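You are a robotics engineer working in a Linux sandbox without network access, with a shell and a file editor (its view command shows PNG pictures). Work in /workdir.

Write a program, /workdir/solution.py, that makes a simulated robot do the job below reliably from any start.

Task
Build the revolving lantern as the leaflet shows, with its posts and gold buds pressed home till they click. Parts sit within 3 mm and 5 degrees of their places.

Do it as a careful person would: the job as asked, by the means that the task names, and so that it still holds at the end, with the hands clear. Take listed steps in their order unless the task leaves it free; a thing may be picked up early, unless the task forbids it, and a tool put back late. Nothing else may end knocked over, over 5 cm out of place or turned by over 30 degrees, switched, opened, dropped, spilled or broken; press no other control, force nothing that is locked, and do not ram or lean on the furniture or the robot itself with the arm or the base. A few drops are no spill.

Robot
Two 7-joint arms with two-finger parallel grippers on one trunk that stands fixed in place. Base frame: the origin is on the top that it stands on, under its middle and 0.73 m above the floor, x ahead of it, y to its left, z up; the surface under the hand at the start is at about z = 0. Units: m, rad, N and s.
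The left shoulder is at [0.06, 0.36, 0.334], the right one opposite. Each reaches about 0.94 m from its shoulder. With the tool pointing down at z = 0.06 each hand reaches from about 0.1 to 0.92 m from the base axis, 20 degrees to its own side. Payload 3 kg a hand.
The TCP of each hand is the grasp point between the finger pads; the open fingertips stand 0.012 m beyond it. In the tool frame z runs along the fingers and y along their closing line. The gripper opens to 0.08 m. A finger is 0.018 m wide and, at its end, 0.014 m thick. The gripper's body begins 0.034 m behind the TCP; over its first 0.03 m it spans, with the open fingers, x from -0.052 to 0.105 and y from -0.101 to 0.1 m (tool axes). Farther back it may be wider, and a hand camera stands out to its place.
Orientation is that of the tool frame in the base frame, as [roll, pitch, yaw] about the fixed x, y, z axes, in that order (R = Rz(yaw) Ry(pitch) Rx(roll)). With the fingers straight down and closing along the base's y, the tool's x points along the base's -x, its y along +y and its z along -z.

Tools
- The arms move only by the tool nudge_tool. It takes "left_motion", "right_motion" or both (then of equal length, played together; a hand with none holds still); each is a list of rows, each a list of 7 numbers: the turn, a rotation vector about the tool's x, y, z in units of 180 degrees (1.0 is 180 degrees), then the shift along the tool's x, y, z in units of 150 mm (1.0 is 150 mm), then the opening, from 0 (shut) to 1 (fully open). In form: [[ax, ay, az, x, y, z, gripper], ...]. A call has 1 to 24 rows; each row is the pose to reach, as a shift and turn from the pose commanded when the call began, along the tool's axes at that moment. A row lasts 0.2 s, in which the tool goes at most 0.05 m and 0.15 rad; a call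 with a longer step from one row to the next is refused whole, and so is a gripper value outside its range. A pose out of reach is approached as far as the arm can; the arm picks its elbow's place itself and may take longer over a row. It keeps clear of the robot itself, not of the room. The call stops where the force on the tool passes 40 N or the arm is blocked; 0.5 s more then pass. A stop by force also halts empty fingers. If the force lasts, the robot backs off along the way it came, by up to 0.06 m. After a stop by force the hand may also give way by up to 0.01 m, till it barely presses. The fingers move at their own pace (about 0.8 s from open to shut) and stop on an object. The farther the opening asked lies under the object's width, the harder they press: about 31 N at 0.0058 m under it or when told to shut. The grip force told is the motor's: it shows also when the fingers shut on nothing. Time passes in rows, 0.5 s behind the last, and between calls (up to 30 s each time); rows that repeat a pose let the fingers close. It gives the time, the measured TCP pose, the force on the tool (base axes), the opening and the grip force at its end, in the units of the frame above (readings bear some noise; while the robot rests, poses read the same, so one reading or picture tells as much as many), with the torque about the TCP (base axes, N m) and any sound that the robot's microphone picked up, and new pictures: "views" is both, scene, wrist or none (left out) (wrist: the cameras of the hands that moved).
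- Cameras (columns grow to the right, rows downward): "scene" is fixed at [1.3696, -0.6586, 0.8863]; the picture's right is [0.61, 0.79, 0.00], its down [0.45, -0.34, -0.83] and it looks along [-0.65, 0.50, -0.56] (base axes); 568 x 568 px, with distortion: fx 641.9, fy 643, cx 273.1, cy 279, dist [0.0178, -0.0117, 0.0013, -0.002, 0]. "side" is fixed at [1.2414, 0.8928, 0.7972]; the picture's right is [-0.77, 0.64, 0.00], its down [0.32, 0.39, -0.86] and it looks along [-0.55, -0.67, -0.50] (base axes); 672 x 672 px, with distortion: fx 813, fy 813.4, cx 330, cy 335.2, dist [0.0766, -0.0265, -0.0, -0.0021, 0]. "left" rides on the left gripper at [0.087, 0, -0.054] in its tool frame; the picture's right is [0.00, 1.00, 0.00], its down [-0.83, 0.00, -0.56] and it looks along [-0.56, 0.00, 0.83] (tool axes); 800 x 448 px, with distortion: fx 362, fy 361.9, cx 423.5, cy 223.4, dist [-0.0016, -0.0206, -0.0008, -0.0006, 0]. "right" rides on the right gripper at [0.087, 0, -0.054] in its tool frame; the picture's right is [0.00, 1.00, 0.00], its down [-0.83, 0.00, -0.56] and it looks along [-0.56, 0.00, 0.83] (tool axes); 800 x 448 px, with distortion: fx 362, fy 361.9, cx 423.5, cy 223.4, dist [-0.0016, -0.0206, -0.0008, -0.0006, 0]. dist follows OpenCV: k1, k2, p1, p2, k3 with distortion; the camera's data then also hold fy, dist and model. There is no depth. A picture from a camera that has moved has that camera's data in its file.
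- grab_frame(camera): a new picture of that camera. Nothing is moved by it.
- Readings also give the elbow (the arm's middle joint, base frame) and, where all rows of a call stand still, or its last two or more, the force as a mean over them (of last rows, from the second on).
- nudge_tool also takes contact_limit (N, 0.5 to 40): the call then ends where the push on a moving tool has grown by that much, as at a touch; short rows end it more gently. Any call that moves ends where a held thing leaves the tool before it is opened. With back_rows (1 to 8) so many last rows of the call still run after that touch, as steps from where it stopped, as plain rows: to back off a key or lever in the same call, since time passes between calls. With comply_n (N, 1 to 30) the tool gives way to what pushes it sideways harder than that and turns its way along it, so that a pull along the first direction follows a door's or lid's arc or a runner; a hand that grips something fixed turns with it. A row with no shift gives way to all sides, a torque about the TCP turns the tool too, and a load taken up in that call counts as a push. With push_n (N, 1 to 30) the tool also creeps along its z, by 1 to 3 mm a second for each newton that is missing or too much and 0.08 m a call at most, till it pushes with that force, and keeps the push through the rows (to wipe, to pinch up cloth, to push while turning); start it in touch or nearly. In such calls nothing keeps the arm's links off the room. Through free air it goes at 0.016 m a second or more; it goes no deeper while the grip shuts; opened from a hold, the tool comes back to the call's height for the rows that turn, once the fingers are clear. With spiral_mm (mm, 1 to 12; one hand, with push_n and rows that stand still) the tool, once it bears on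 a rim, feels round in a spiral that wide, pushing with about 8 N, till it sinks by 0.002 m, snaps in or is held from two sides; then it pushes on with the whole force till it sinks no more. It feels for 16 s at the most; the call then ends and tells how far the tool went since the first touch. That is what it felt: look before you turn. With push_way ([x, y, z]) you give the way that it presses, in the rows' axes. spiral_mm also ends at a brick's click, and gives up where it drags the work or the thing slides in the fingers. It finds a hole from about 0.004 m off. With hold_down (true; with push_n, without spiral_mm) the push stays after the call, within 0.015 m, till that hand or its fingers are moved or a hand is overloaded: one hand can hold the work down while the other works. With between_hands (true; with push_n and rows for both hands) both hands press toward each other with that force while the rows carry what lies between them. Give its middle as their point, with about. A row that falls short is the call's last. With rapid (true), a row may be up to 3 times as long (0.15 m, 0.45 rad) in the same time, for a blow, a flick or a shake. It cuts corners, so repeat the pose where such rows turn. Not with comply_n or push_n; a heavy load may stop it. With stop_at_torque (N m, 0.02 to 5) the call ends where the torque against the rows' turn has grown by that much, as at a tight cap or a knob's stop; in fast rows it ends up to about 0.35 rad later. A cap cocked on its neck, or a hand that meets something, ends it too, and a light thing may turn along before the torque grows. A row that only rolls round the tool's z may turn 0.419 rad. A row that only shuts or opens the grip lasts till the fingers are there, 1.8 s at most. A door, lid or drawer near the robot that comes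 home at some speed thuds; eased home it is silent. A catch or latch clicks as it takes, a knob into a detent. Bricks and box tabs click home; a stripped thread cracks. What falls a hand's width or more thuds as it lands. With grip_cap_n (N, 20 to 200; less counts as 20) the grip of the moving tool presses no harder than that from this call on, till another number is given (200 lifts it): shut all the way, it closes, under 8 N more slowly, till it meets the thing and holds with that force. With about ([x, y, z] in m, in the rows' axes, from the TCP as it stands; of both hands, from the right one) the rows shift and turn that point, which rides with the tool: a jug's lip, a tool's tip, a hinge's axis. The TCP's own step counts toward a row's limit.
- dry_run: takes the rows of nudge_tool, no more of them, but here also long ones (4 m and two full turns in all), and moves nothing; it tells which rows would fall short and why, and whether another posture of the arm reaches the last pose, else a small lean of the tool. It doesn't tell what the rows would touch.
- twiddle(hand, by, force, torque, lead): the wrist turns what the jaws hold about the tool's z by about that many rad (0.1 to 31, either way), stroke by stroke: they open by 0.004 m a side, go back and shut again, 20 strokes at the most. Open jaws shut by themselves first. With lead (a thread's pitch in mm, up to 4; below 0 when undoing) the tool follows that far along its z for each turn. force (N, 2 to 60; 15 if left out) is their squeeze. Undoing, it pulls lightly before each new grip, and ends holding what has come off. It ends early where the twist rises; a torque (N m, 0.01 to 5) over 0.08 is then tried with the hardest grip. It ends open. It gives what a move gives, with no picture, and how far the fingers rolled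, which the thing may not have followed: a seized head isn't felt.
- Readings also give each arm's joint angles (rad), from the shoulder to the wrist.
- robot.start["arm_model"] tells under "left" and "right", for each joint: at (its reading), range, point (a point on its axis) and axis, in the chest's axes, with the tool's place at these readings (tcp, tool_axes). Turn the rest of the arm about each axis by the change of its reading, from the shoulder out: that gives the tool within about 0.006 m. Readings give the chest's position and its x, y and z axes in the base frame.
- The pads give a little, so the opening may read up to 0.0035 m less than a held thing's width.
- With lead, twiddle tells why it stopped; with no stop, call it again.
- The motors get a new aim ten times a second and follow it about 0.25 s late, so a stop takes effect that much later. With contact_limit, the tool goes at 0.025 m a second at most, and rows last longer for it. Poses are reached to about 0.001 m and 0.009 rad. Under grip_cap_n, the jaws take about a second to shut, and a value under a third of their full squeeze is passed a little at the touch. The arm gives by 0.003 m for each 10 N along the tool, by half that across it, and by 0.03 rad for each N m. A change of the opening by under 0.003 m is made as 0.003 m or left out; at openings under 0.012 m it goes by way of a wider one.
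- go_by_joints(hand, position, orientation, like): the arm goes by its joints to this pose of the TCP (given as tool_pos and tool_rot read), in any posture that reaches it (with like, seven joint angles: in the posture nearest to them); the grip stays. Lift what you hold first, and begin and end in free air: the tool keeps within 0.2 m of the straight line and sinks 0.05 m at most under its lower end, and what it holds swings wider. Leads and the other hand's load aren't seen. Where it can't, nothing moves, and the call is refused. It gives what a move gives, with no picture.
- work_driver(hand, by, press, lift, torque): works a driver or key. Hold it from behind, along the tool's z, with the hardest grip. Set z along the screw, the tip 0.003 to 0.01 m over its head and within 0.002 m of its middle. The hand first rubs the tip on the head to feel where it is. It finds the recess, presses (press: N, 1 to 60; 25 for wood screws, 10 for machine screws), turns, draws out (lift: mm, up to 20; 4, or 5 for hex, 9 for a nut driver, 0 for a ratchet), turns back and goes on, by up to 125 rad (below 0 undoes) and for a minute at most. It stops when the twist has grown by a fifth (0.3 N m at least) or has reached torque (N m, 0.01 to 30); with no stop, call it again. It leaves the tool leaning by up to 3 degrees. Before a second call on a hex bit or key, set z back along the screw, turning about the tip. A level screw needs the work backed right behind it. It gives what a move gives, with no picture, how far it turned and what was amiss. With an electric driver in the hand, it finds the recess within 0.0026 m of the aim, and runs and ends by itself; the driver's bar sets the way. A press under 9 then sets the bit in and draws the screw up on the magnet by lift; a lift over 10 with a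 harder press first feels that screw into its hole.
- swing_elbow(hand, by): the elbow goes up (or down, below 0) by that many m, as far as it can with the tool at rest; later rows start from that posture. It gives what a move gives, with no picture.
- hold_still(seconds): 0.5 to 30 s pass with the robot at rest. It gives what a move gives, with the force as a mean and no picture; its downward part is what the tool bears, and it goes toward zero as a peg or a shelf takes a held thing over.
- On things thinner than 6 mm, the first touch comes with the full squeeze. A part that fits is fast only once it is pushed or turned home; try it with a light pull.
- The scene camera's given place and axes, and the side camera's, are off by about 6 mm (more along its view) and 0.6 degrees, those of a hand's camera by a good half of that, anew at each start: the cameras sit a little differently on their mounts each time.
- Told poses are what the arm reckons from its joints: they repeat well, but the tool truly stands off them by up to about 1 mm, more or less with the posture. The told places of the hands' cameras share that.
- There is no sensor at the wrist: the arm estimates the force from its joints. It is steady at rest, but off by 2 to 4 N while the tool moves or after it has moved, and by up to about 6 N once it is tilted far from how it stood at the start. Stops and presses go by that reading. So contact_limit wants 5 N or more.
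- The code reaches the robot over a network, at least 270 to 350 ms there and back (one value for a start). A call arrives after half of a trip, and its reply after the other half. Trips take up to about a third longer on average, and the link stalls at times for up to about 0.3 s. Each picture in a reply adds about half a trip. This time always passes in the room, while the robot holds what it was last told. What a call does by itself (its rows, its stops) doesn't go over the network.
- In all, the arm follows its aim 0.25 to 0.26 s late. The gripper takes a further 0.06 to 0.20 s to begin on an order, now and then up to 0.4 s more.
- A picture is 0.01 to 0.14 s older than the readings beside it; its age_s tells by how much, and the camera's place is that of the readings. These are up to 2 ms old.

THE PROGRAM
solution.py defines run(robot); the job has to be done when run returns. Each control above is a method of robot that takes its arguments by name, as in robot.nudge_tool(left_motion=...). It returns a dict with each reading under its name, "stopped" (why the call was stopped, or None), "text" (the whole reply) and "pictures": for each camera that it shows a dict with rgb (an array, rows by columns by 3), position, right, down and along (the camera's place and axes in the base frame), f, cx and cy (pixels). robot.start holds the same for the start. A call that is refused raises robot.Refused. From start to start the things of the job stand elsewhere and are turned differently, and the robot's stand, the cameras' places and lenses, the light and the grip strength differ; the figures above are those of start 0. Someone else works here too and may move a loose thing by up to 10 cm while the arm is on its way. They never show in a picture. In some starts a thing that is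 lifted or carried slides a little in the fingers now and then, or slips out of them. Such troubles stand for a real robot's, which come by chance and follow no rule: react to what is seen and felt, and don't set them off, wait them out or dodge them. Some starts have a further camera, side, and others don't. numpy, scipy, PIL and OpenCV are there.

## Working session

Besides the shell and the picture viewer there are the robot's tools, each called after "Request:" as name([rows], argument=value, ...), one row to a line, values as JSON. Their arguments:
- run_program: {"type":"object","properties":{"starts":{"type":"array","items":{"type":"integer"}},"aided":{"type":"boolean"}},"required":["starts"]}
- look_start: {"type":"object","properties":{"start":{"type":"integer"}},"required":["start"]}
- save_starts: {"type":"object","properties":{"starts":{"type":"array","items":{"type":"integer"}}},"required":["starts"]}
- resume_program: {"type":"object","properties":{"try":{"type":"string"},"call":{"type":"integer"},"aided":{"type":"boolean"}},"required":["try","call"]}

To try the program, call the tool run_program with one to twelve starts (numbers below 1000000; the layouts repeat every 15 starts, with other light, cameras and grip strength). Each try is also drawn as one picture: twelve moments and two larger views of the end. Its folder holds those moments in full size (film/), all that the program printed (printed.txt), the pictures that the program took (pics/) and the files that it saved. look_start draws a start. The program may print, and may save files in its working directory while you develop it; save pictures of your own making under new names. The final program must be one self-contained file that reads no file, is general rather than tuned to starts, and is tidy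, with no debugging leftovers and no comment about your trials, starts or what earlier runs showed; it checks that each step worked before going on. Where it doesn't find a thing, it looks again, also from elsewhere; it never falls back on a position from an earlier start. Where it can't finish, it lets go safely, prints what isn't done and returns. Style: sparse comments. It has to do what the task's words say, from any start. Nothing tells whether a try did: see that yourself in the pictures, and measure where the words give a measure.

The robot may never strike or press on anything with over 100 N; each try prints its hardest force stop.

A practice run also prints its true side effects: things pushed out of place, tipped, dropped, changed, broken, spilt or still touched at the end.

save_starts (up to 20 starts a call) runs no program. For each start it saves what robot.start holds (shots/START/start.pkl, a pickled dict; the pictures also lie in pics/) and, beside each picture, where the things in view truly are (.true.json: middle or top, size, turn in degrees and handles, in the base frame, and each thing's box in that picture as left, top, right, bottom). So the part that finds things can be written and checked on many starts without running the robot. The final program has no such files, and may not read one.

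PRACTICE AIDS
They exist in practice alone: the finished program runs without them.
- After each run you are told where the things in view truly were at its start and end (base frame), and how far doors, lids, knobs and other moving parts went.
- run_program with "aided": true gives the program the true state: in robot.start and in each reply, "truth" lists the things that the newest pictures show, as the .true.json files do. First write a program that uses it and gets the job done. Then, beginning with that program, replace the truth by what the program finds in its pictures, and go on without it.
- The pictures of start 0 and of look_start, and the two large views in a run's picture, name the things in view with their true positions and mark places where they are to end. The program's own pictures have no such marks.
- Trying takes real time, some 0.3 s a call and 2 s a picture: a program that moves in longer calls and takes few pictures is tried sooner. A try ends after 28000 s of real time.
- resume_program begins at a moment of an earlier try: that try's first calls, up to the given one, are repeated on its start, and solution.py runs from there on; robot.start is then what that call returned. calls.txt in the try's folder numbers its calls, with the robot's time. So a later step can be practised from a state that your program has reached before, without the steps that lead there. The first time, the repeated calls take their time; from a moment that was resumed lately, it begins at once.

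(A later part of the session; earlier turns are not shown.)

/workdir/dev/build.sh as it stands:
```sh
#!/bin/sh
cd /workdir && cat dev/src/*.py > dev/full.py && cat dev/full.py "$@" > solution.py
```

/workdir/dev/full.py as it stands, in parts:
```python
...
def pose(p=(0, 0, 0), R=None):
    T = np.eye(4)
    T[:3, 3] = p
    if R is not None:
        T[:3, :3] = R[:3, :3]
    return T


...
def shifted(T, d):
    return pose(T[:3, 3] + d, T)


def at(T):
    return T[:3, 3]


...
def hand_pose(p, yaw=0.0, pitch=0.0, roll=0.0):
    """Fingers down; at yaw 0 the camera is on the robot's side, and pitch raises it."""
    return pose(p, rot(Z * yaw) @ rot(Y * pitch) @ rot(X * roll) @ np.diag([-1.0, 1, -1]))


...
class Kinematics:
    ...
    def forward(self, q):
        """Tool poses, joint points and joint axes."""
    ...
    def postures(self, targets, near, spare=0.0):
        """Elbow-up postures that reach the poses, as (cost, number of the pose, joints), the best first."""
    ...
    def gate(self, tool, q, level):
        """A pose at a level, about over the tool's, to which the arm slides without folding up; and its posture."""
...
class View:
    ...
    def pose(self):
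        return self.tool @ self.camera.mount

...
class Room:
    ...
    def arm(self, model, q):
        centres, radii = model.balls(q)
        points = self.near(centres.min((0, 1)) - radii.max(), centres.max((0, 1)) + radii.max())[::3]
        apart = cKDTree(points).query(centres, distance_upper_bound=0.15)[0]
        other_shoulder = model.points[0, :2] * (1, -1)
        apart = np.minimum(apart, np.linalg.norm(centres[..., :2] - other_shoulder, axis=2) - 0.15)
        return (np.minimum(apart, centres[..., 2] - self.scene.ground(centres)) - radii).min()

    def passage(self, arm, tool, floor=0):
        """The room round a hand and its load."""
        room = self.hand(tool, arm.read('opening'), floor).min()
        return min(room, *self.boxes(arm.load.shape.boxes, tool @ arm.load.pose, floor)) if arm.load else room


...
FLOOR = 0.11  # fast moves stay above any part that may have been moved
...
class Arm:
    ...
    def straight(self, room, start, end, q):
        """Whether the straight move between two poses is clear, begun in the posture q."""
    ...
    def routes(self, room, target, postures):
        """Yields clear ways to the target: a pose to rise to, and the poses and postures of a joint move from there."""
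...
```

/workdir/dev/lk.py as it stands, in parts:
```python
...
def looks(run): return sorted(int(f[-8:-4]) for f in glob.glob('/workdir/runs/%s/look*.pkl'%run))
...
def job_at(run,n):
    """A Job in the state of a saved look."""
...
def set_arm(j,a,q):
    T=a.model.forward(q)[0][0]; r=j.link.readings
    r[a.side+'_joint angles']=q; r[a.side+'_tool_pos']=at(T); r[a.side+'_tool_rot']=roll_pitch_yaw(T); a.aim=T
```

```bash
cd /workdir; tail -25 runs/028_start1105/log.txt | cut -c1-210; echo; grep -vE "track_|nudge_tool|check_seated|  insert ->" runs/028_start1110/log.txt | cut -c1-190 | tail -45
```

```text
 432  935.0 128.0   track_lantern -> share 0.48 moved [ 0.3 -0.4  0.1] 0.0deg ERR [ 0.8 -1.1  9.6] tilt 0.0/0.0 yaw 0.03
 432  935.0 128.1   track_load -> slip [ 0.9  0.2 -0. ] [0. 0. 0.] open 21.1 ERR [ 1.  -0.4 -0. ] tilt 0.3/0.0 foot [ 68.3 -67.3 183.3]
 433  938.2 128.1       nudge_tool left lim 10 pos [543.4 -14.1 225.5] F [0.2 0.8 4.4] open 0.0211  []
 434  939.2 129.2   track_lantern -> share 0.48 moved [ 0.3  0.3 -0.1] 0.1deg ERR [ 1.1 -0.8  9.5] tilt 0.0/0.0 yaw -0.06
 434  939.2 129.3   track_load -> slip [ 1.5  0.2 -0.2] [ 0. -0.  0.] open 21.1 ERR [ 1.3  0.8 -0.3] tilt 0.4/1.0 foot [ 68.3 -67.5 171.2]
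 435  943.5 129.3       nudge_tool left lim 7 pos [542.4 -14.2 207.7] F [1.1 2.2 5.6] open 0.0211  []
 436  945.5 129.3       nudge_tool left lim 36 pos [542.7 -13.9 205. ] F [-2.6  2.  22. ] open 0.0211  ['heard: snap']
 439  949.9 129.3   insert -> share 0.48 moved [ 0.3  0.3 -0.1] 0.1deg
 439  949.9 133.0 shift bud left cost 7.8 pick([464.7 311.7  26.6] y-60 l0) place([476.2 123.8 203. ] y-90 l90)
 444  962.9 133.1   track_part -> share 0.77 moved [ 0.3  0.3 -0. ] 0.5deg ERR [-0.3  0.7  0.1] tilt 90.0/90.0
 446  966.3 133.3   track_part -> share 0.72 moved [-0.2 -0.3 -0.5] 0.7deg ERR [-0.4  0.5  0.1] tilt 90.0/90.0
 448  970.4 133.3       nudge_tool left lim 8 pos [464.9 311.9  26.5] F [ 0.3 -1.8  3.7] open 0.033  []
 451  975.0 133.3   track_load -> slip [-0.2  0.3  0.3] [-0.   0.1  0. ] open 20.5 ERR [-0.1  0.3 -0.2] tilt 90.3/90.0 foot [-17.9 269.1  43.4]
 456  983.7 133.5   track_load -> slip [ 7.  -0.3 -1.8] [ 0.   0.1 -0.1] open 20.4 ERR [-0.   2.9 -6.9] tilt 0.3/0.0 foot [ -0.2  67.7 182.6]
 458  990.4 133.5       nudge_tool left lim 6 pos [476.1 121.9 203.4] F [ 1.  -3.1  6.6] open 0.0204 stopped in row 23 (left hand): the force on the tool changed by as much as was asked; the commanded pose now 
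 460  993.8 136.0 free_hands 
 460  993.8 138.3 free_hands 
 460  993.8 140.7 free_hands 
 460  993.8 143.1 free_hands 
 460  993.8 145.5 free_hands 
 460  993.8 147.9 free_hands 
 460  993.8 150.1 free_hands 
 460  993.8 150.1 free_hands 
 460  993.8 150.1 park left
 463 1016.5 150.2 park right

 162  390.3  75.7   search -> [1]
 162  390.3  86.6 insert post right cost 3.8 pick([ 549.9 -365.   162. ] y91 l0) place([407.3  23.2 172.7] y90 l0)
 199  471.7  90.3 insert post right cost 2.5 pick([ 550.1 -420.2  160.9] y92 l0) place([542.9  23.7 172.2] y90 l0)
 220  513.4  92.0 insert post right cost 2.6 pick([ 550.  -254.8  162.5] y91 l0) place([ 542.9 -112.   172.3] y90 l0)
 243  558.6  94.3 insert post right cost 2.6 pick([ 549.9 -309.9  162.1] y90 l0) place([ 406.7 -112.1  172.2] y90 l0)
 264  596.5  96.1 insert lamp right cost 5.1 pick([ 437.3 -206.2  109. ] y90 l12) place([475.1 -44.6 136.2] y90 l12)
 273  612.7  96.4   ! insert the lamp has slipped out
 273  612.7  96.4 free_hands 
 274  614.4  96.4 search ['lamp']
 285  636.9 100.4   search -> [0]
 285  636.9 100.6 insert lamp right cost 6.3 pick([ 436.2 -206.5  109. ] y90 l12) place([475.1 -44.6 136.2] y180 l12)
 306  684.1 103.7 insert drum right cost 3.4 pick([669.1  14.  106.8] y-179 l13) place([474.6 -44.8 168.7] y105 l0)
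 312  694.5 103.9 park left
 334  742.0 106.8 insert yellow screen right cost 6.4 pick([ 409.9 -304.7  148.6] y-0 l2) place([406.6 -44.4 173. ] y90 l0)
 343  759.9 107.1   ! insert the yellow screen has slipped out
 343  759.9 107.1 free_hands 
 344  761.6 107.1 search ['yellow screen']
 355  782.4 115.5   search -> [0]
 355  782.4 115.7 insert yellow screen left cost 6.1 pick([ 411.2 -296.1  148.8] y180 l7) place([406.6 -44.4 173. ] y-90 l0)
 356  792.5 115.7 park right
 357  796.9 115.7   ! cross the left arm has no clear way
 382  851.0 119.5 insert yellow screen right cost 6.9 pick([ 410.3 -414.8  148.6] y0 l2) place([543.2 -45.  171.5] y90 l0)
 405  906.5 123.0 insert pink screen left cost 5.0 pick([ 410.  -249.8  148.6] y180 l2) place([ 474.8 -112.2  173.2] y180 l0)
 406  909.0 123.0 park right
 430  963.8 126.7 insert pink screen right cost 6.7 pick([ 410.3 -359.7  148.4] y180 l2) place([475.2  22.2 173. ] y-180 l0)
 433  969.5 126.8 park left
 455 1019.8 131.0 insert top frame left cost 2.7 pick([517.2 361.1  36. ] y-104 l0) place([474.7 -45.2 206. ] y-90 l0)
 476 1065.2 138.0 insert bud left cost 6.7 pick([508.3 152.4  29.1] y164 l0) place([407.1  29.  203.8] y90 l90)
 500 1120.2 142.2 insert bud left cost 5.9 pick([431.3 196.   26.6] y90 l0) place([543.3  25.7 204.3] y75 l90)
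 501 1122.3 142.2   ! cross the left arm has no clear way
 513 1145.9 144.6   ! cross the left arm has no clear way
 513 1145.9 144.6   ! insert the left arm has no clear way
 513 1145.9 144.6 free_hands 
 518 1158.7 145.7 insert bud left cost 6.6 pick([372.2 134.3  26.6] y-45 l0) place([545.4  24.1 204.3] y30 l90)
 543 1208.3 149.4 insert bud right cost 5.8 pick([429.5 195.8  26.6] y90 l0) place([ 543.5 -117.2  204.9] y-75 l90)
 544 1210.0 149.5 park left
 569 1264.3 152.5 search ['bud']
 570 1265.9 152.5 park right
 625 1394.0 161.7   search -> [1]
 625 1394.0 161.7 free_hands 
 625 1394.0 161.7 search ['bud']
 681 1524.3 170.8   search -> [1]
 681 1524.3 170.8 free_hands 
 681 1524.3 170.8 park left
 682 1529.7 170.8 park right
```

```bash
cd /workdir; sed -n 1,75p runs/028_start1110/log.txt | cut -c1-200 | grep -v "nudge_tool left lim 8"; grep -B12 -A3 "insert the left arm has no clear" runs/028_start1110/log.txt | cut -c1-200
```

```text
   0    0.0   0.6 survey 
  34   59.6   2.0 park right
  45   81.1  22.0   survey -> [('top frame', [517, 361, 29], 0), ('drum', [659, 14, 62], 13), ('post', [550, -254, 103], 0), ('post', [550, -420, 102], 0), ('post', [550, -310, 103], 0), ('post', [550
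  45   81.1  37.5 shift bud left cost 11.2 pick([472.3  82.   26.4] y-90 l0) place([430.8 194.8  26.4] y-180 l0)
  49  119.5  37.7   track_part -> share 0.83 moved [ 0.6  0.6 -0. ] 0.2deg ERR [0.8 0.6 0.1] tilt 90.0/90.0
  51  123.0  37.8   track_part -> share 0.88 moved [-0.5 -0.4 -0.7] 0.1deg ERR [0.3 0.2 0.1] tilt 90.0/90.0
  56  131.9  37.9   track_load -> slip [0.2 0.7 0.5] [ 0.1  0.  -0.1] open 29.4 ERR [ 0.7  0.5 -0.1] tilt 90.0/91.0 foot [-17.7 127.3  42.3]
  61  145.9  38.0       nudge_tool left lim 6 pos [431.1 195.2  26.6] F [0.2 1.9 1.1] open 0.0294 stopped in row 20 (left hand): the force on the tool changed by as much as was asked; the commanded po
  63  149.5  51.4 shift bud left cost 10.8 pick([423.4 110.7  26.6] y-163 l0) place([371.8 133.8  26.6] y-45 l0)
  68  170.7  51.6   track_part -> share 0.76 moved [ 0.6 -1.2 -0. ] 0.2deg ERR [ 0.4 -1.   0.1] tilt 90.0/90.0
  70  174.3  51.7   track_part -> share 0.77 moved [-0.3  0.3 -0.6] 0.2deg ERR [ 0.1 -0.7  0.1] tilt 90.0/90.0
  75  183.3  51.8   track_load -> slip [-0.   0.2  0.3] [-0.  0.  0.] open 20.3 ERR [ 0.1 -0.1  0.5] tilt 90.1/90.0 foot [-64.7 150.3  42.8]
  80  197.3  51.8       nudge_tool left lim 6 pos [372.  134.2  26.3] F [ 0.9 -0.2  0.4] open 0.0203 stopped in row 21 (left hand): the force on the tool changed by as much as was asked; the commanded
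  82  200.9  61.3 shift bud left cost 14.9 pick([653.4 220.3  15. ] y0 l0) place([608.4 176.2  27. ] y-163 l0)
  87  218.3  61.4   track_part -> share 0.73 moved [-0.7  1.2 -0.1] 2.8deg ERR [-0.2  0.6  0.1] tilt 90.0/90.0
  89  221.9  61.5   track_part -> share 0.78 moved [ 0.4 -0.5 -0.6] 0.2deg ERR [0.2 0.1 0.1] tilt 90.0/90.0
  94  230.9  61.6   track_load -> slip [0.4 0.1 1.8] [-0.   0.1  0. ] open 30.8 ERR [-0.5 -0.6 -0.9] tilt 89.8/90.0 foot [181.6 254.8  29.4]
  96  236.5  61.6       go_by_joints left lim None pos [618.4 185.6 169.5] F [ 0.7 -0.6 -0.8] open 0.0 stopped (left hand): the held thing left the tool; the commanded pose is now the measured one ['h
  96  236.5  61.6   ! cross the bud has slipped out
  96  236.5  61.6   ! shift the bud has slipped out
  96  236.5  61.6 free_hands 
  97  238.2  61.6       nudge_tool left lim None pos [617.7 185.9 208.7] F [0.8 1.4 0.6] open 0.0  ['heard: thud, thud']
  97  238.2  61.6 search ['bud']
 162  390.3  75.7   search -> [1]
 162  390.3  86.6 insert post right cost 3.8 pick([ 549.9 -365.   162. ] y91 l0) place([407.3  23.2 172.7] y90 l0)
 165  410.1  86.8   track_part -> share 0.71 moved [ 0.3  0.6 -0.4] 1.0deg ERR [0.2 0.9 0.6] tilt 0.6/0.0
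 167  413.7  86.9   track_part -> share 0.71 moved [-0.1 -0.3  0.6] 0.5deg ERR [0.1 0.6 1.2] tilt 0.2/0.0
 169  417.9  86.9       nudge_tool right lim 8 pos [ 550.  -363.9  162.3] F [ 0.7 -0.5  3.3] open 0.0364  []
 172  422.9  87.1   track_load -> slip [-0.2  0.2 -0.5] [0.1 0.4 0. ] open 16.1 ERR [ 0.5 -0.3  1.5] tilt 0.6/0.0 foot [  74.1 -321.3   35.8]
 178  436.1  87.4   track_lantern -> share 0.85 moved [-0.5  0.7 -0.3] 0.0deg ERR [-0.2  0.8  9.4] tilt 0.0/0.0 yaw -0.03
 178  436.1  87.5   track_load -> slip [1.2 0.2 0.2] [ 0.  -0.1  0.2] open 16.1 ERR [ 0.1 -0.2  0.2] tilt 0.2/0.0 foot [-67.8  66.3  21.8]
 179  438.4  87.5       nudge_tool right lim 10 pos [407.   25.1 196.7] F [ 0.4 -0.7  1.1] open 0.0161  []
 180  439.5  87.7   track_lantern -> share 0.84 moved [-0.  0. -0.] 0.1deg ERR [-0.2  0.9  9.4] tilt 0.0/0.0 yaw -0.12
 180  439.5  87.9   track_load -> slip [ 1.1  0.1 -0.1] [ 0.  -0.2  0.2] open 16.1 ERR [0.2 0.2 1.1] tilt 0.4/0.0 foot [-67.8  68.8   9.7]
 182  442.9  87.9       nudge_tool right lim 10 pos [406.8  24.9 197. ] F [ 1.5 -1.   0.7] open 0.0161  []
 183  444.0  88.0   track_lantern -> share 0.85 moved [-0.  -0.  -0.1] 0.0deg ERR [-0.2  0.9  9.3] tilt 0.0/0.0 yaw -0.11
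 183  444.0  88.2   track_load -> slip [ 1.1  0.2 -0.5] [ 0.  -0.3  0.2] open 16.1 ERR [-0.   0.1  1. ] tilt 0.4/0.0 foot [-68.   68.6  10.7]
 184  447.1  88.2       nudge_tool right lim 7 pos [406.9  24.8 188. ] F [ 2.2 -0.4  1.4] open 0.0161 stopped in row 8 (right hand): the force on the tool changed by as much as was asked; the commande
 186  449.6  88.4   track_lantern -> share 0.85 moved [ 0.   0.1 -0.1] 0.0deg ERR [-0.2  1.   9.2] tilt 0.0/0.0 yaw -0.15
 186  449.6  88.5   track_load -> slip [ 1.3  0.1 -0.1] [-0.1 -0.3  0.2] open 16.1 ERR [ 0.6 -0.4  0.3] tilt 0.4/0.0 foot [-68.6  68.   20.1]
 187  451.6  88.5       nudge_tool right lim 10 pos [406.9  24.9 196.6] F [0.7 0.4 2.1] open 0.0161  []
 188  452.7  88.7   track_lantern -> share 0.84 moved [ 0.1 -0.2  0. ] 0.0deg ERR [-0.2  0.8  9.2] tilt 0.0/0.0 yaw -0.13
 188  452.7  88.9   track_load -> slip [ 1.   0.2 -0.3] [-0.1 -0.2  0.2] open 16.1 ERR [0.2 0.5 1.3] tilt 0.4/1.0 foot [-67.8  67.   10.1]
 190  455.9  88.9       nudge_tool right lim 10 pos [407.   26.5 196.2] F [ 0.2 -0.5  0.4] open 0.0161  []
 191  457.0  89.1   track_lantern -> share 0.82 moved [ 0.3  0.1 -0. ] 0.0deg ERR [0.1 0.9 9.2] tilt 0.0/0.0 yaw -0.11
 191  457.0  89.2   track_load -> slip [ 1.   0.2 -0. ] [-0.  -0.3  0.2] open 16.1 ERR [0.4 0.2 1. ] tilt 0.3/1.0 foot [-67.8  68.7   9.8]
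 193  460.2  89.3       nudge_tool right lim 10 pos [406.5  25.5 196.6] F [0.3 0.  0.9] open 0.0161  []
 194  461.2  89.4   track_lantern -> share 0.84 moved [-0.3 -0.2 -0. ] 0.0deg ERR [-0.2  0.8  9.2] tilt 0.0/0.0 yaw -0.11
 194  461.2  89.6   track_load -> slip [ 1.   0.2 -0.1] [-0.  -0.2  0.2] open 16.1 ERR [0.8 0.1 0.2] tilt 0.4/1.0 foot [-68.1  67.6  10.1]
 195  465.1  89.6       nudge_tool right lim 7 pos [406.7  25.8 175.4] F [-1.2 -0.5  2.6] open 0.0161  []
 196  467.2  89.6       nudge_tool right lim 36 pos [407.2  25.2 174.4] F [-3.5 -2.8 21.9] open 0.0161  ['heard: snap']
 199  471.7  89.6   insert -> share 0.84 moved [-0.3 -0.2 -0. ] 0.0deg
 199  471.7  90.3 insert post right cost 2.5 pick([ 550.1 -420.2  160.9] y92 l0) place([542.9  23.7 172.2] y90 l0)
 202  477.2  90.4   track_part -> share 0.72 moved [ 0.4  1.5 -0.4] 1.9deg ERR [ 0.6  1.5 -0.5] tilt 0.8/0.0
 204  480.9  90.5   track_part -> share 0.75 moved [-0.2 -0.5  1.2] 0.8deg ERR [0.3 1.  0.7] tilt 0.3/0.0
 206  484.8  90.5       nudge_tool right lim 8 pos [ 550.4 -418.3  161.7] F [ 1.  -0.6  2.7] open 0.036  []
 209  489.8  90.7   track_load -> slip [-0.2  0.2 -1. ] [-0.   0.3  0. ] open 16.1 ERR [-0.1  0.6  1.1] tilt 0.6/0.0 foot [  75.9 -376.    35.6]
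 213  499.2  91.0   track_lantern -> share 0.75 moved [-0.  -0.  -0.1] 0.1deg ERR [-0.2  0.7  9.1] tilt 0.0/0.0 yaw 0.01
 213  499.2  91.2   track_load -> slip [ 0.2  0.1 -1. ] [-0.   0.1  0.4] open 16.1 ERR [-0.9  0.3  0.1] tilt 0.3/0.0 foot [67.4 67.1 22. ]
 214  501.6  91.2       nudge_tool right lim 10 pos [543.7  23.4 196.6] F [1.4 0.1 2.2] open 0.0161  []
 215  502.6  91.4   track_lantern -> share 0.74 moved [0.1 0.1 0.1] 0.1deg ERR [-0.2  0.8  9.2] tilt 0.0/0.0 yaw 0.08
 215  502.6  91.6   track_load -> slip [ 0.1  0.1 -1.1] [-0.   0.1  0.4] open 16.1 ERR [-0.2  0.6  0.8] tilt 0.3/1.0 foot [68.1 68.1 10.6]
 216  506.6  91.6       nudge_tool right lim 7 pos [544.   24.  174.8] F [ 0.9 -0.4  3. ] open 0.0161  []
 217  508.7  91.6       nudge_tool right lim 36 pos [543.6  24.5 173.7] F [-0.3 -0.7 21.7] open 0.0161  ['heard: snap']
 220  513.4  91.6   insert -> share 0.74 moved [0.1 0.1 0.1] 0.1deg
 220  513.4  92.0 insert post right cost 2.6 pick([ 550.  -254.8  162.5] y91 l0) place([ 542.9 -112.   172.3] y90 l0)
 223  519.6  92.2   track_part -> share 0.63 moved [ 0.4  0.  -0.6] 1.3deg ERR [0.3 0.5 0.9] tilt 0.5/0.0
 225  523.1  92.3   track_part -> share 0.67 moved [-0.3 -0.4  1.1] 0.4deg ERR [0.  0.2 2. ] tilt 0.1/0.0
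 227  527.0  92.3       nudge_tool right lim 8 pos [ 550.3 -254.9  163.3] F [ 0.5 -0.4  1.3] open 0.036  []
 230  532.0  92.5   track_load -> slip [-0.3  0.2  0.1] [-0.1  0.2  0. ] open 16.1 ERR [-0.3  0.6  1.7] tilt 0.4/0.0 foot [  74.6 -210.9   36.3]
 233  539.9  92.8   track_lantern -> share 0.73 moved [ 0.3 -0.5 -0.2] 0.2deg ERR [0.2 0.4 9. ] tilt 0.0/0.0 yaw -0.13
 233  539.9  93.0   track_load -> slip [-0.2  0.1 -0.2] [-0.   0.1  0.1] open 16.1 ERR [0.1 0.6 1.1] tilt 0.3/0.0 foot [ 67.3 -67.   21.1]
 495 1109.1 141.0   track_lantern -> share 0.43 moved [0.2 0.  0.1] 0.1deg ERR [-0.3 -0.9  9.8] tilt 0.1/0.0 yaw 0.08
 495 1109.1 141.1   track_load -> slip [0.3 0.6 0.6] [-0.   0.1  0. ] open 20.3 ERR [-0.9  0.   0.1] tilt 0.4/1.0 foot [-68.2  67.8 171.4]
 496 1113.6 141.1       nudge_tool left lim 7 pos [406.7  28.8 206.2] F [2.2 2.4 1.3] open 0.0203  []
 497 1115.7 141.1       nudge_tool left lim 36 pos [406.9  29.1 201.7] F [ 0.9  3.3 21.7] open 0.0203  ['heard: snap']
 500 1120.2 141.2   insert -> share 0.43 moved [0.2 0.  0.1] 0.1deg
 500 1120.2 142.2 insert bud left cost 5.9 pick([431.3 196.   26.6] y90 l0) place([543.3  25.7 204.3] y75 l90)
 501 1122.3 142.2   ! cross the left arm has no clear way
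 506 1133.4 142.4   track_part -> share 0.73 moved [-0.7 -0.8 -0.1] 0.9deg ERR [-0.4 -1.3  0.1] tilt 90.0/90.0
 508 1137.0 142.5   track_part -> share 0.76 moved [-0.7  0.4 -0.9] 0.7deg ERR [-1.1 -0.9  0.1] tilt 90.0/90.0
 510 1141.2 142.5       nudge_tool left lim 8 pos [429.9 195.2  26.8] F [1.7 1.4 0.3] open 0.0343  []
 513 1145.9 142.6   track_load -> slip [-0.   0.3  0.3] [-0.  0.  0.] open 20.3 ERR [-0.8 -0.3  0.5] tilt 89.9/90.0 foot [-45.1 255.6  42.9]
 513 1145.9 144.6   ! cross the left arm has no clear way
 513 1145.9 144.6   ! insert the left arm has no clear way
 513 1145.9 144.6 free_hands 
 516 1155.4 144.6       nudge_tool left lim 6 pos [429.8 195.3  26.9] F [0.6 0.9 1.8] open 0.0203 stopped in row 20 (left hand): the force on the tool changed by as much as was asked; the commanded po
 518 1158.7 145.7 insert bud left cost 6.6 pick([372.2 134.3  26.6] y-45 l0) place([545.4  24.1 204.3] y30 l90)
```

```bash
cd /workdir; tail -22 runs/027_start1110/calls.txt | tr '\n' ';'; echo; ls runs/027_start1110/pics | tail -6; cat runs/027_start1110/pics/$(ls runs/027_start1110/pics | grep json | tail -1); echo; sed -n 120,235p runs/027_start1107/calls.txt | awk '{printf "%s:%s%s ", $1,$2,substr($4,1,1)}'; ls runs/027_start1107/pics | grep png | tr '\n' ' '
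```

```text
443 977.6 s nudge_tool;444 978.6 s nudge_tool;445 981.1 s nudge_tool;446 982.2 s nudge_tool;447 984.0 s nudge_tool;448 986.2 s nudge_tool;449 987.7 s nudge_tool;450 990.1 s nudge_tool;451 991.2 s nudge_tool;452 994.5 s nudge_tool;453 995.6 s nudge_tool;454 1000.7 s nudge_tool;455 1002.0 s nudge_tool;456 1003.9 s nudge_tool;457 1012.6 s nudge_tool;458 1030.0 s nudge_tool;459 1048.8 s nudge_tool;460 1075.6 s nudge_tool;461 1103.5 s nudge_tool;462 1132.3 s nudge_tool;463 1159.7 s nudge_tool;464 1171.8 s go_by_joints;
493_left.json
493_left.png
495_left.json
495_left.png
500_left.json
500_left.png
{"position": [0.4308, 0.0757, 0.1421], "right": [-0.6989, -0.7152, -0.0008], "down": [-0.5907, 0.5766, 0.5646], "along": [-0.4034, 0.395, -0.8254], "f": 362.0, "cx": 423.5, "cy": 223.4, "fy": 361.9, "dist": [-0.0016, -0.0206, -0.0008, -0.0006, 0], "model": "radial", "age_s": 0.119}
120:308.7g 121:313.0n 122:314.1n 123:316.5n 124:317.6n 125:319.4n 126:320.9n 127:322.0n 128:326.1n 129:328.4n 130:329.9n 131:331.4n 132:333.4n 133:335.4n 134:338.4g 135:340.8g 136:343.1g 137:346.0g 138:347.9n 139:350.4n 140:351.6n 141:353.4n 142:355.9n 143:357.3n 144:359.9n 145:361.0n 146:365.6g 147:367.2n 148:369.7g 149:372.0n 150:373.1n 151:375.6n 152:376.8n 153:378.6n 154:380.1n 155:381.2n 156:385.3n 157:387.5n 158:389.0n 159:390.5n 160:392.4n 161:393.6n 162:397.8g 163:398.9n 164:400.7g 165:401.8n 166:403.6n 167:405.3n 168:406.8n 169:408.2n 170:413.8g 171:414.9n 172:417.4n 173:418.5n 174:420.3n 175:421.9n 176:423.4n 177:424.8n 178:429.6g 179:432.3g 180:433.4n 181:435.4g 182:436.5n 183:438.4n 184:440.0n 185:441.5n 186:443.0n 187:445.3g 188:447.5g 189:450.2g 190:451.3n 191:453.4g 192:454.5n 193:456.3n 194:458.0n 195:459.5n 196:461.0n 197:464.1g 198:466.6g 199:469.8g 200:471.6n 201:473.8g 202:474.9n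 203:476.7n 204:478.4n 205:479.9n 206:481.5n 207:483.8n 208:484.9n 209:487.4n 210:488.6n 211:490.4n 212:491.8n 213:493.3n 214:495.5n 215:498.7g 216:501.7g 217:506.9g 218:508.0n 219:510.1g 220:511.2n 221:513.1n 222:514.6n 223:516.1n 224:517.5n 225:522.4g 226:524.5g 227:527.4g 228:529.3n 229:531.2g 230:532.4n 231:534.2n 232:536.0n 233:537.5n 234:540.4g 235:542.5g 000_left.png 000_right.png 000_scene.png 000_side.png 003_left.png 006_left.png 008_left.png 012_right.png 015_right.png 017_right.png 021_right.png 024_right.png 026_right.png 029_right.png 031_right.png 034_right.png 036_right.png 040_left.png 043_left.png 045_left.png 048_left.png 050_left.png 053_left.png 055_left.png 063_left.png 065_left.png 071_left.png 087_left.png 090_left.png 095_left.png 108_right.png 110_right.png 116_right.png 125_right.png 127_right.png 130_right.png 132_right.png 134_right.png 138_right.png 140_right.png 146_right.png 150_left.png 150_right.png 152_left.png 152_right.png 156_left.png 156_right.png 168_left.png 170_left.png 176_left.png 181_left.png 181_right.png 183_left.png 183_right.png 187_left.png 187_right.png 196_right.png 198_right.png 204_right.png 206_right.png 214_left.png 216_left.png 225_right.png 227_right.png 236_left.png 238_left.png 244_left.png 246_left.png 255_right.png 257_right.png 266_left.png 268_left.png 
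```

```bash
cd /workdir; cat > solution.py <<'EOF'
def run(robot):
    r = robot.start
    for k in ('left_tool_pos','left_tool_rot','left_joint angles','left_opening','right_tool_pos','right_joint angles'): print(k, r[k])
EOF
```

```text
(no output)
```

Request:
resume_program(try="runs/027_start1110", call=457)

```text
start 1110: the program ran to its end; ended at 1013 s after 0 calls; force stops 0; side effects: none; picture: runs/029_start1110/film.png
truly, at the start (base frame, m): pivot lamp middle [0.437, -0.207, 0.068], turned 63.0 degrees; fish drum middle [0.659, 0.014, 0.061], turned 60.0 degrees; yellow screen middle [0.41, -0.417, 0.086], turned -180.0 degrees; yellow screen middle [0.41, -0.307, 0.086], turned -180.0 degrees; pink screen middle [0.41, -0.362, 0.086], turned -180.0 degrees; pink screen middle [0.41, -0.252, 0.086], turned -180.0 degrees; lantern top frame middle [0.517, 0.361, 0.029], turned -104.0 degrees; lantern post middle [0.55, -0.42, 0.102], turned 90.0 degrees; lantern post middle [0.55, -0.365, 0.102], turned 90.0 degrees; lantern post middle [0.55, -0.31, 0.102], turned 90.0 degrees; lantern post middle [0.55, -0.255, 0.102], turned 90.0 degrees; gold bud middle [0.472, 0.082, 0.023], turned -91.0 degrees; gold bud middle [0.51, 0.152, 0.023], turned -105.0 degrees; gold bud middle [0.425, 0.111, 0.023], turned 107.0 degrees; gold bud middle [0.651, 0.223, 0.011], turned -154.0 degrees; lantern base middle [0.475, -0.045, 0.03], turned 90.0 degrees
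truly, at the end (base frame, m): pivot lamp middle [0.475, -0.045, 0.096], turned 68.0 degrees; fish drum middle [0.475, -0.045, 0.123], turned -43.0 degrees; yellow screen middle [0.542, -0.045, 0.11], turned -90.0 degrees; yellow screen middle [0.407, -0.045, 0.11], turned -90.0 degrees; pink screen middle [0.474, 0.023, 0.11], turned -180.0 degrees; pink screen middle [0.475, -0.114, 0.11], turned -180.0 degrees; lantern top frame middle [0.474, -0.046, 0.199], turned -90.0 degrees; lantern post middle [0.407, -0.113, 0.114], turned -180.0 degrees; lantern post middle [0.543, -0.113, 0.114], turned 90.0 degrees; lantern post middle [0.542, 0.023, 0.114], turned 90.0 degrees; lantern post middle [0.406, 0.023, 0.114], turned 90.0 degrees; gold bud middle [0.542, 0.023, 0.206], turned 91.0 degrees; gold bud middle [0.406, 0.023, 0.206], turned 107.0 degrees; gold bud middle [0.37, 0.135, 0.023], turned 45.0 degrees; gold bud middle [0.61, 0.174, 0.023], turned 44.0 degrees; lantern leaflet middle [0.18, 0.02, 0.133], turned 95.0 degrees
left_tool_pos [0.3695, 0.136, 0.0885]
left_tool_rot [3.141, 0.003, -0.775]
left_joint angles [-0.353, 0.15, 0.89, 2.763, -0.393, 0.309, -3.007]
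left_opening 0.0343
right_tool_pos [0.5179, -0.2166, 0.2897]
right_joint angles [0.169, -0.094, 0.024, 2.29, 0.379, 1.084, -2.068]
```

```bash
cd /workdir; dev/build.sh; cd dev; cat > t51.py <<'EOF'
from lk import *
np.set_printoptions(precision=3, suppress=True, linewidth=200)
run='028_start1110'; print([n for n in looks(run) if n>500])
j=job_at(run,[n for n in looks(run) if n>518][0]); a,b=j.arms; m=a.model
set_arm(j,a,np.array([-0.353, 0.15, 0.89, 2.763, -0.393, 0.309, -3.007])); set_arm(j,b,np.array([0.169, -0.094, 0.024, 2.29, 0.379, 1.084, -2.068]))
j.link.readings['left_opening']=.0343; a.load=None
room=j.room(a); print(a.aim, room.arm(m,a.joints), room.passage(a,a.aim))
target=hand_pose((0.42,.56,.38))
print('routes',len(list(a.routes(room,target,[]))))
q=m.postures([target],a.joints)[0][2]; print(q)
for level in np.arange(.0885,.55,.05):
    over=shifted(a.aim,Z*(level-at(a.aim)[2]))
    g=m.gate(a.aim,a.joints,level)
    start,first=g or (over,a.joints)
    e=m.gate(target,q,level)
    line=np.linspace(first,e[1],25); tools=m.forward(line)[0]
    print('%.2f pass %.3f'%(level,room.passage(a,over,FLOOR)), g is not None, at(start), first,'arm %.3f'%room.arm(m,line),'pas %.3f'%min(room.passage(a,T,FLOOR) for T in tools), a.straight(room,a.aim,start,a.joints))
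    print('    ',np.array([room.passage(a,pose(at(a.aim)+s*(at(start)-at(a.aim)),a.aim)) for s in np.linspace(0,1,11)]))
EOF
python3 t51.py
```

```text
[506, 508, 513, 524, 526, 531, 536, 538, 549, 551, 556, 562, 564, 574, 576, 578, 580, 583, 585, 587, 589, 592, 594, 596, 598, 601, 603, 605, 607, 610, 612, 614, 616, 619, 621, 623, 625, 629, 631, 633, 635, 639, 641, 643, 645, 648, 650, 652, 654, 657, 659, 661, 663, 666, 668, 670, 672, 675, 677, 679, 681]
[[ 0.715 -0.699 -0.003  0.369]
 [-0.699 -0.715  0.002  0.136]
 [-0.003  0.    -1.     0.088]
 [ 0.     0.     0.     1.   ]] 0.043063581524500086 0.015719170183316356
routes 0
[-0.52  -0.449  0.011  2.404  0.005  1.187 -0.512]
0.09 pass -0.034 True [0.369 0.136 0.088] [-0.355  0.148  0.893  2.763 -0.389  0.31  -3.01 ] arm 0.043 pas -0.034 True
     [0.016 0.016 0.016 0.016 0.016 0.016 0.016 0.016 0.016 0.015 0.015]
0.14 pass 0.010 True [0.417 0.1   0.139] [-0.465  0.119  1.061  2.589 -0.215  0.508 -3.133] arm 0.070 pas -0.018 True
     [ 0.016  0.01   0.004 -0.001 -0.003 -0.005 -0.008 -0.011 -0.014 -0.016 -0.018]
0.19 pass 0.027 True [0.466 0.065 0.189] [-0.46   0.18   1.081  2.371 -0.247  0.703 -3.11 ] arm 0.296 pas -0.002 False
     [ 0.016  0.004 -0.003 -0.008 -0.014 -0.019 -0.009 -0.012 -0.017 -0.011 -0.001]
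0.24 pass 0.027 True [0.466 0.065 0.239] [-0.838 -0.09   1.461  2.34   0.123  0.818 -3.377] arm 0.272 pas 0.027 False
     [ 0.016  0.002 -0.003 -0.008 -0.009  0.006  0.002  0.004  0.016  0.023  0.027]
0.29 pass 0.027 True [0.515 0.03  0.289] [-0.6    0.29   1.294  2.065 -0.328  1.023 -3.056] arm 0.303 pas 0.027 False
     [ 0.016 -0.001 -0.008 -0.009 -0.    -0.001  0.01   0.027  0.027  0.027  0.027]
0.34 pass 0.027 True [0.515 0.03  0.339] [-0.651  0.148  1.325  2.    -0.161  1.113 -3.172] arm 0.292 pas 0.027 False
     [ 0.016 -0.001 -0.008  0.006  0.008  0.022  0.027  0.027  0.027  0.027  0.027]
0.39 pass 0.027 True [0.515 0.03  0.389] [-0.764  0.052  1.413  1.91  -0.055  1.227 -3.247] arm 0.286 pas 0.027 False
     [ 0.016 -0.001 -0.008  0.019  0.022  0.027  0.027  0.027  0.027  0.027  0.027]
0.44 pass 0.027 True [0.515 0.03  0.439] [-0.667 -0.01   1.29   1.796  0.01   1.351 -3.294] arm 0.282 pas 0.027 False
     [ 0.016 -0.001  0.001  0.025  0.027  0.027  0.027  0.027  0.027  0.027  0.027]
0.49 pass 0.027 True [0.466 0.065 0.489] [-0.404 -0.315  0.882  1.868  0.242  1.483 -3.484] arm 0.264 pas 0.027 False
     [0.016 0.002 0.011 0.027 0.027 0.027 0.027 0.027 0.027 0.027 0.027]
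0.54 pass 0.027 True [0.466 0.065 0.539] [-0.396 -0.269  0.87   1.714  0.204  1.606 -3.453] arm 0.266 pas 0.027 False
     [0.016 0.002 0.021 0.027 0.027 0.027 0.027 0.027 0.027 0.027 0.027]
```

```bash
cd /workdir/runs/027_start1107/pics; python3 -c "
import cv2,numpy as np
n=['110_right','116_right','125_right','127_right','132_right','196_right','198_right','206_right']
I=[cv2.putText(cv2.imread(k+'.png'),k,(10,25),0,.8,(0,255,0),2) for k in n]
cv2.imwrite('/tmp/o.png',np.vstack([np.hstack(I[k:k+2]) for k in range(0,8,2)]))"; sed -n 88,121p ../calls.txt | awk '{printf "%s:%s%s ", $1,$2,substr($4,1,1)}'
```

```text
88:234.8n 89:237.2n 90:238.7n 91:241.3n 92:242.4n 93:244.3n 94:246.4g 95:248.3n 96:250.0g 97:251.6n 98:253.3n 99:258.8g 100:259.9n 101:263.1g 102:264.2n 103:267.2g 104:268.3n 105:270.5g 106:271.6n 107:274.6g 108:275.6n 109:286.2n 110:289.5g 111:290.6n 112:293.1n 113:294.3n 114:296.0n 115:298.5n 116:300.0n 117:302.5n 118:303.6n 119:305.9n 120:308.7g 121:313.0n 
```

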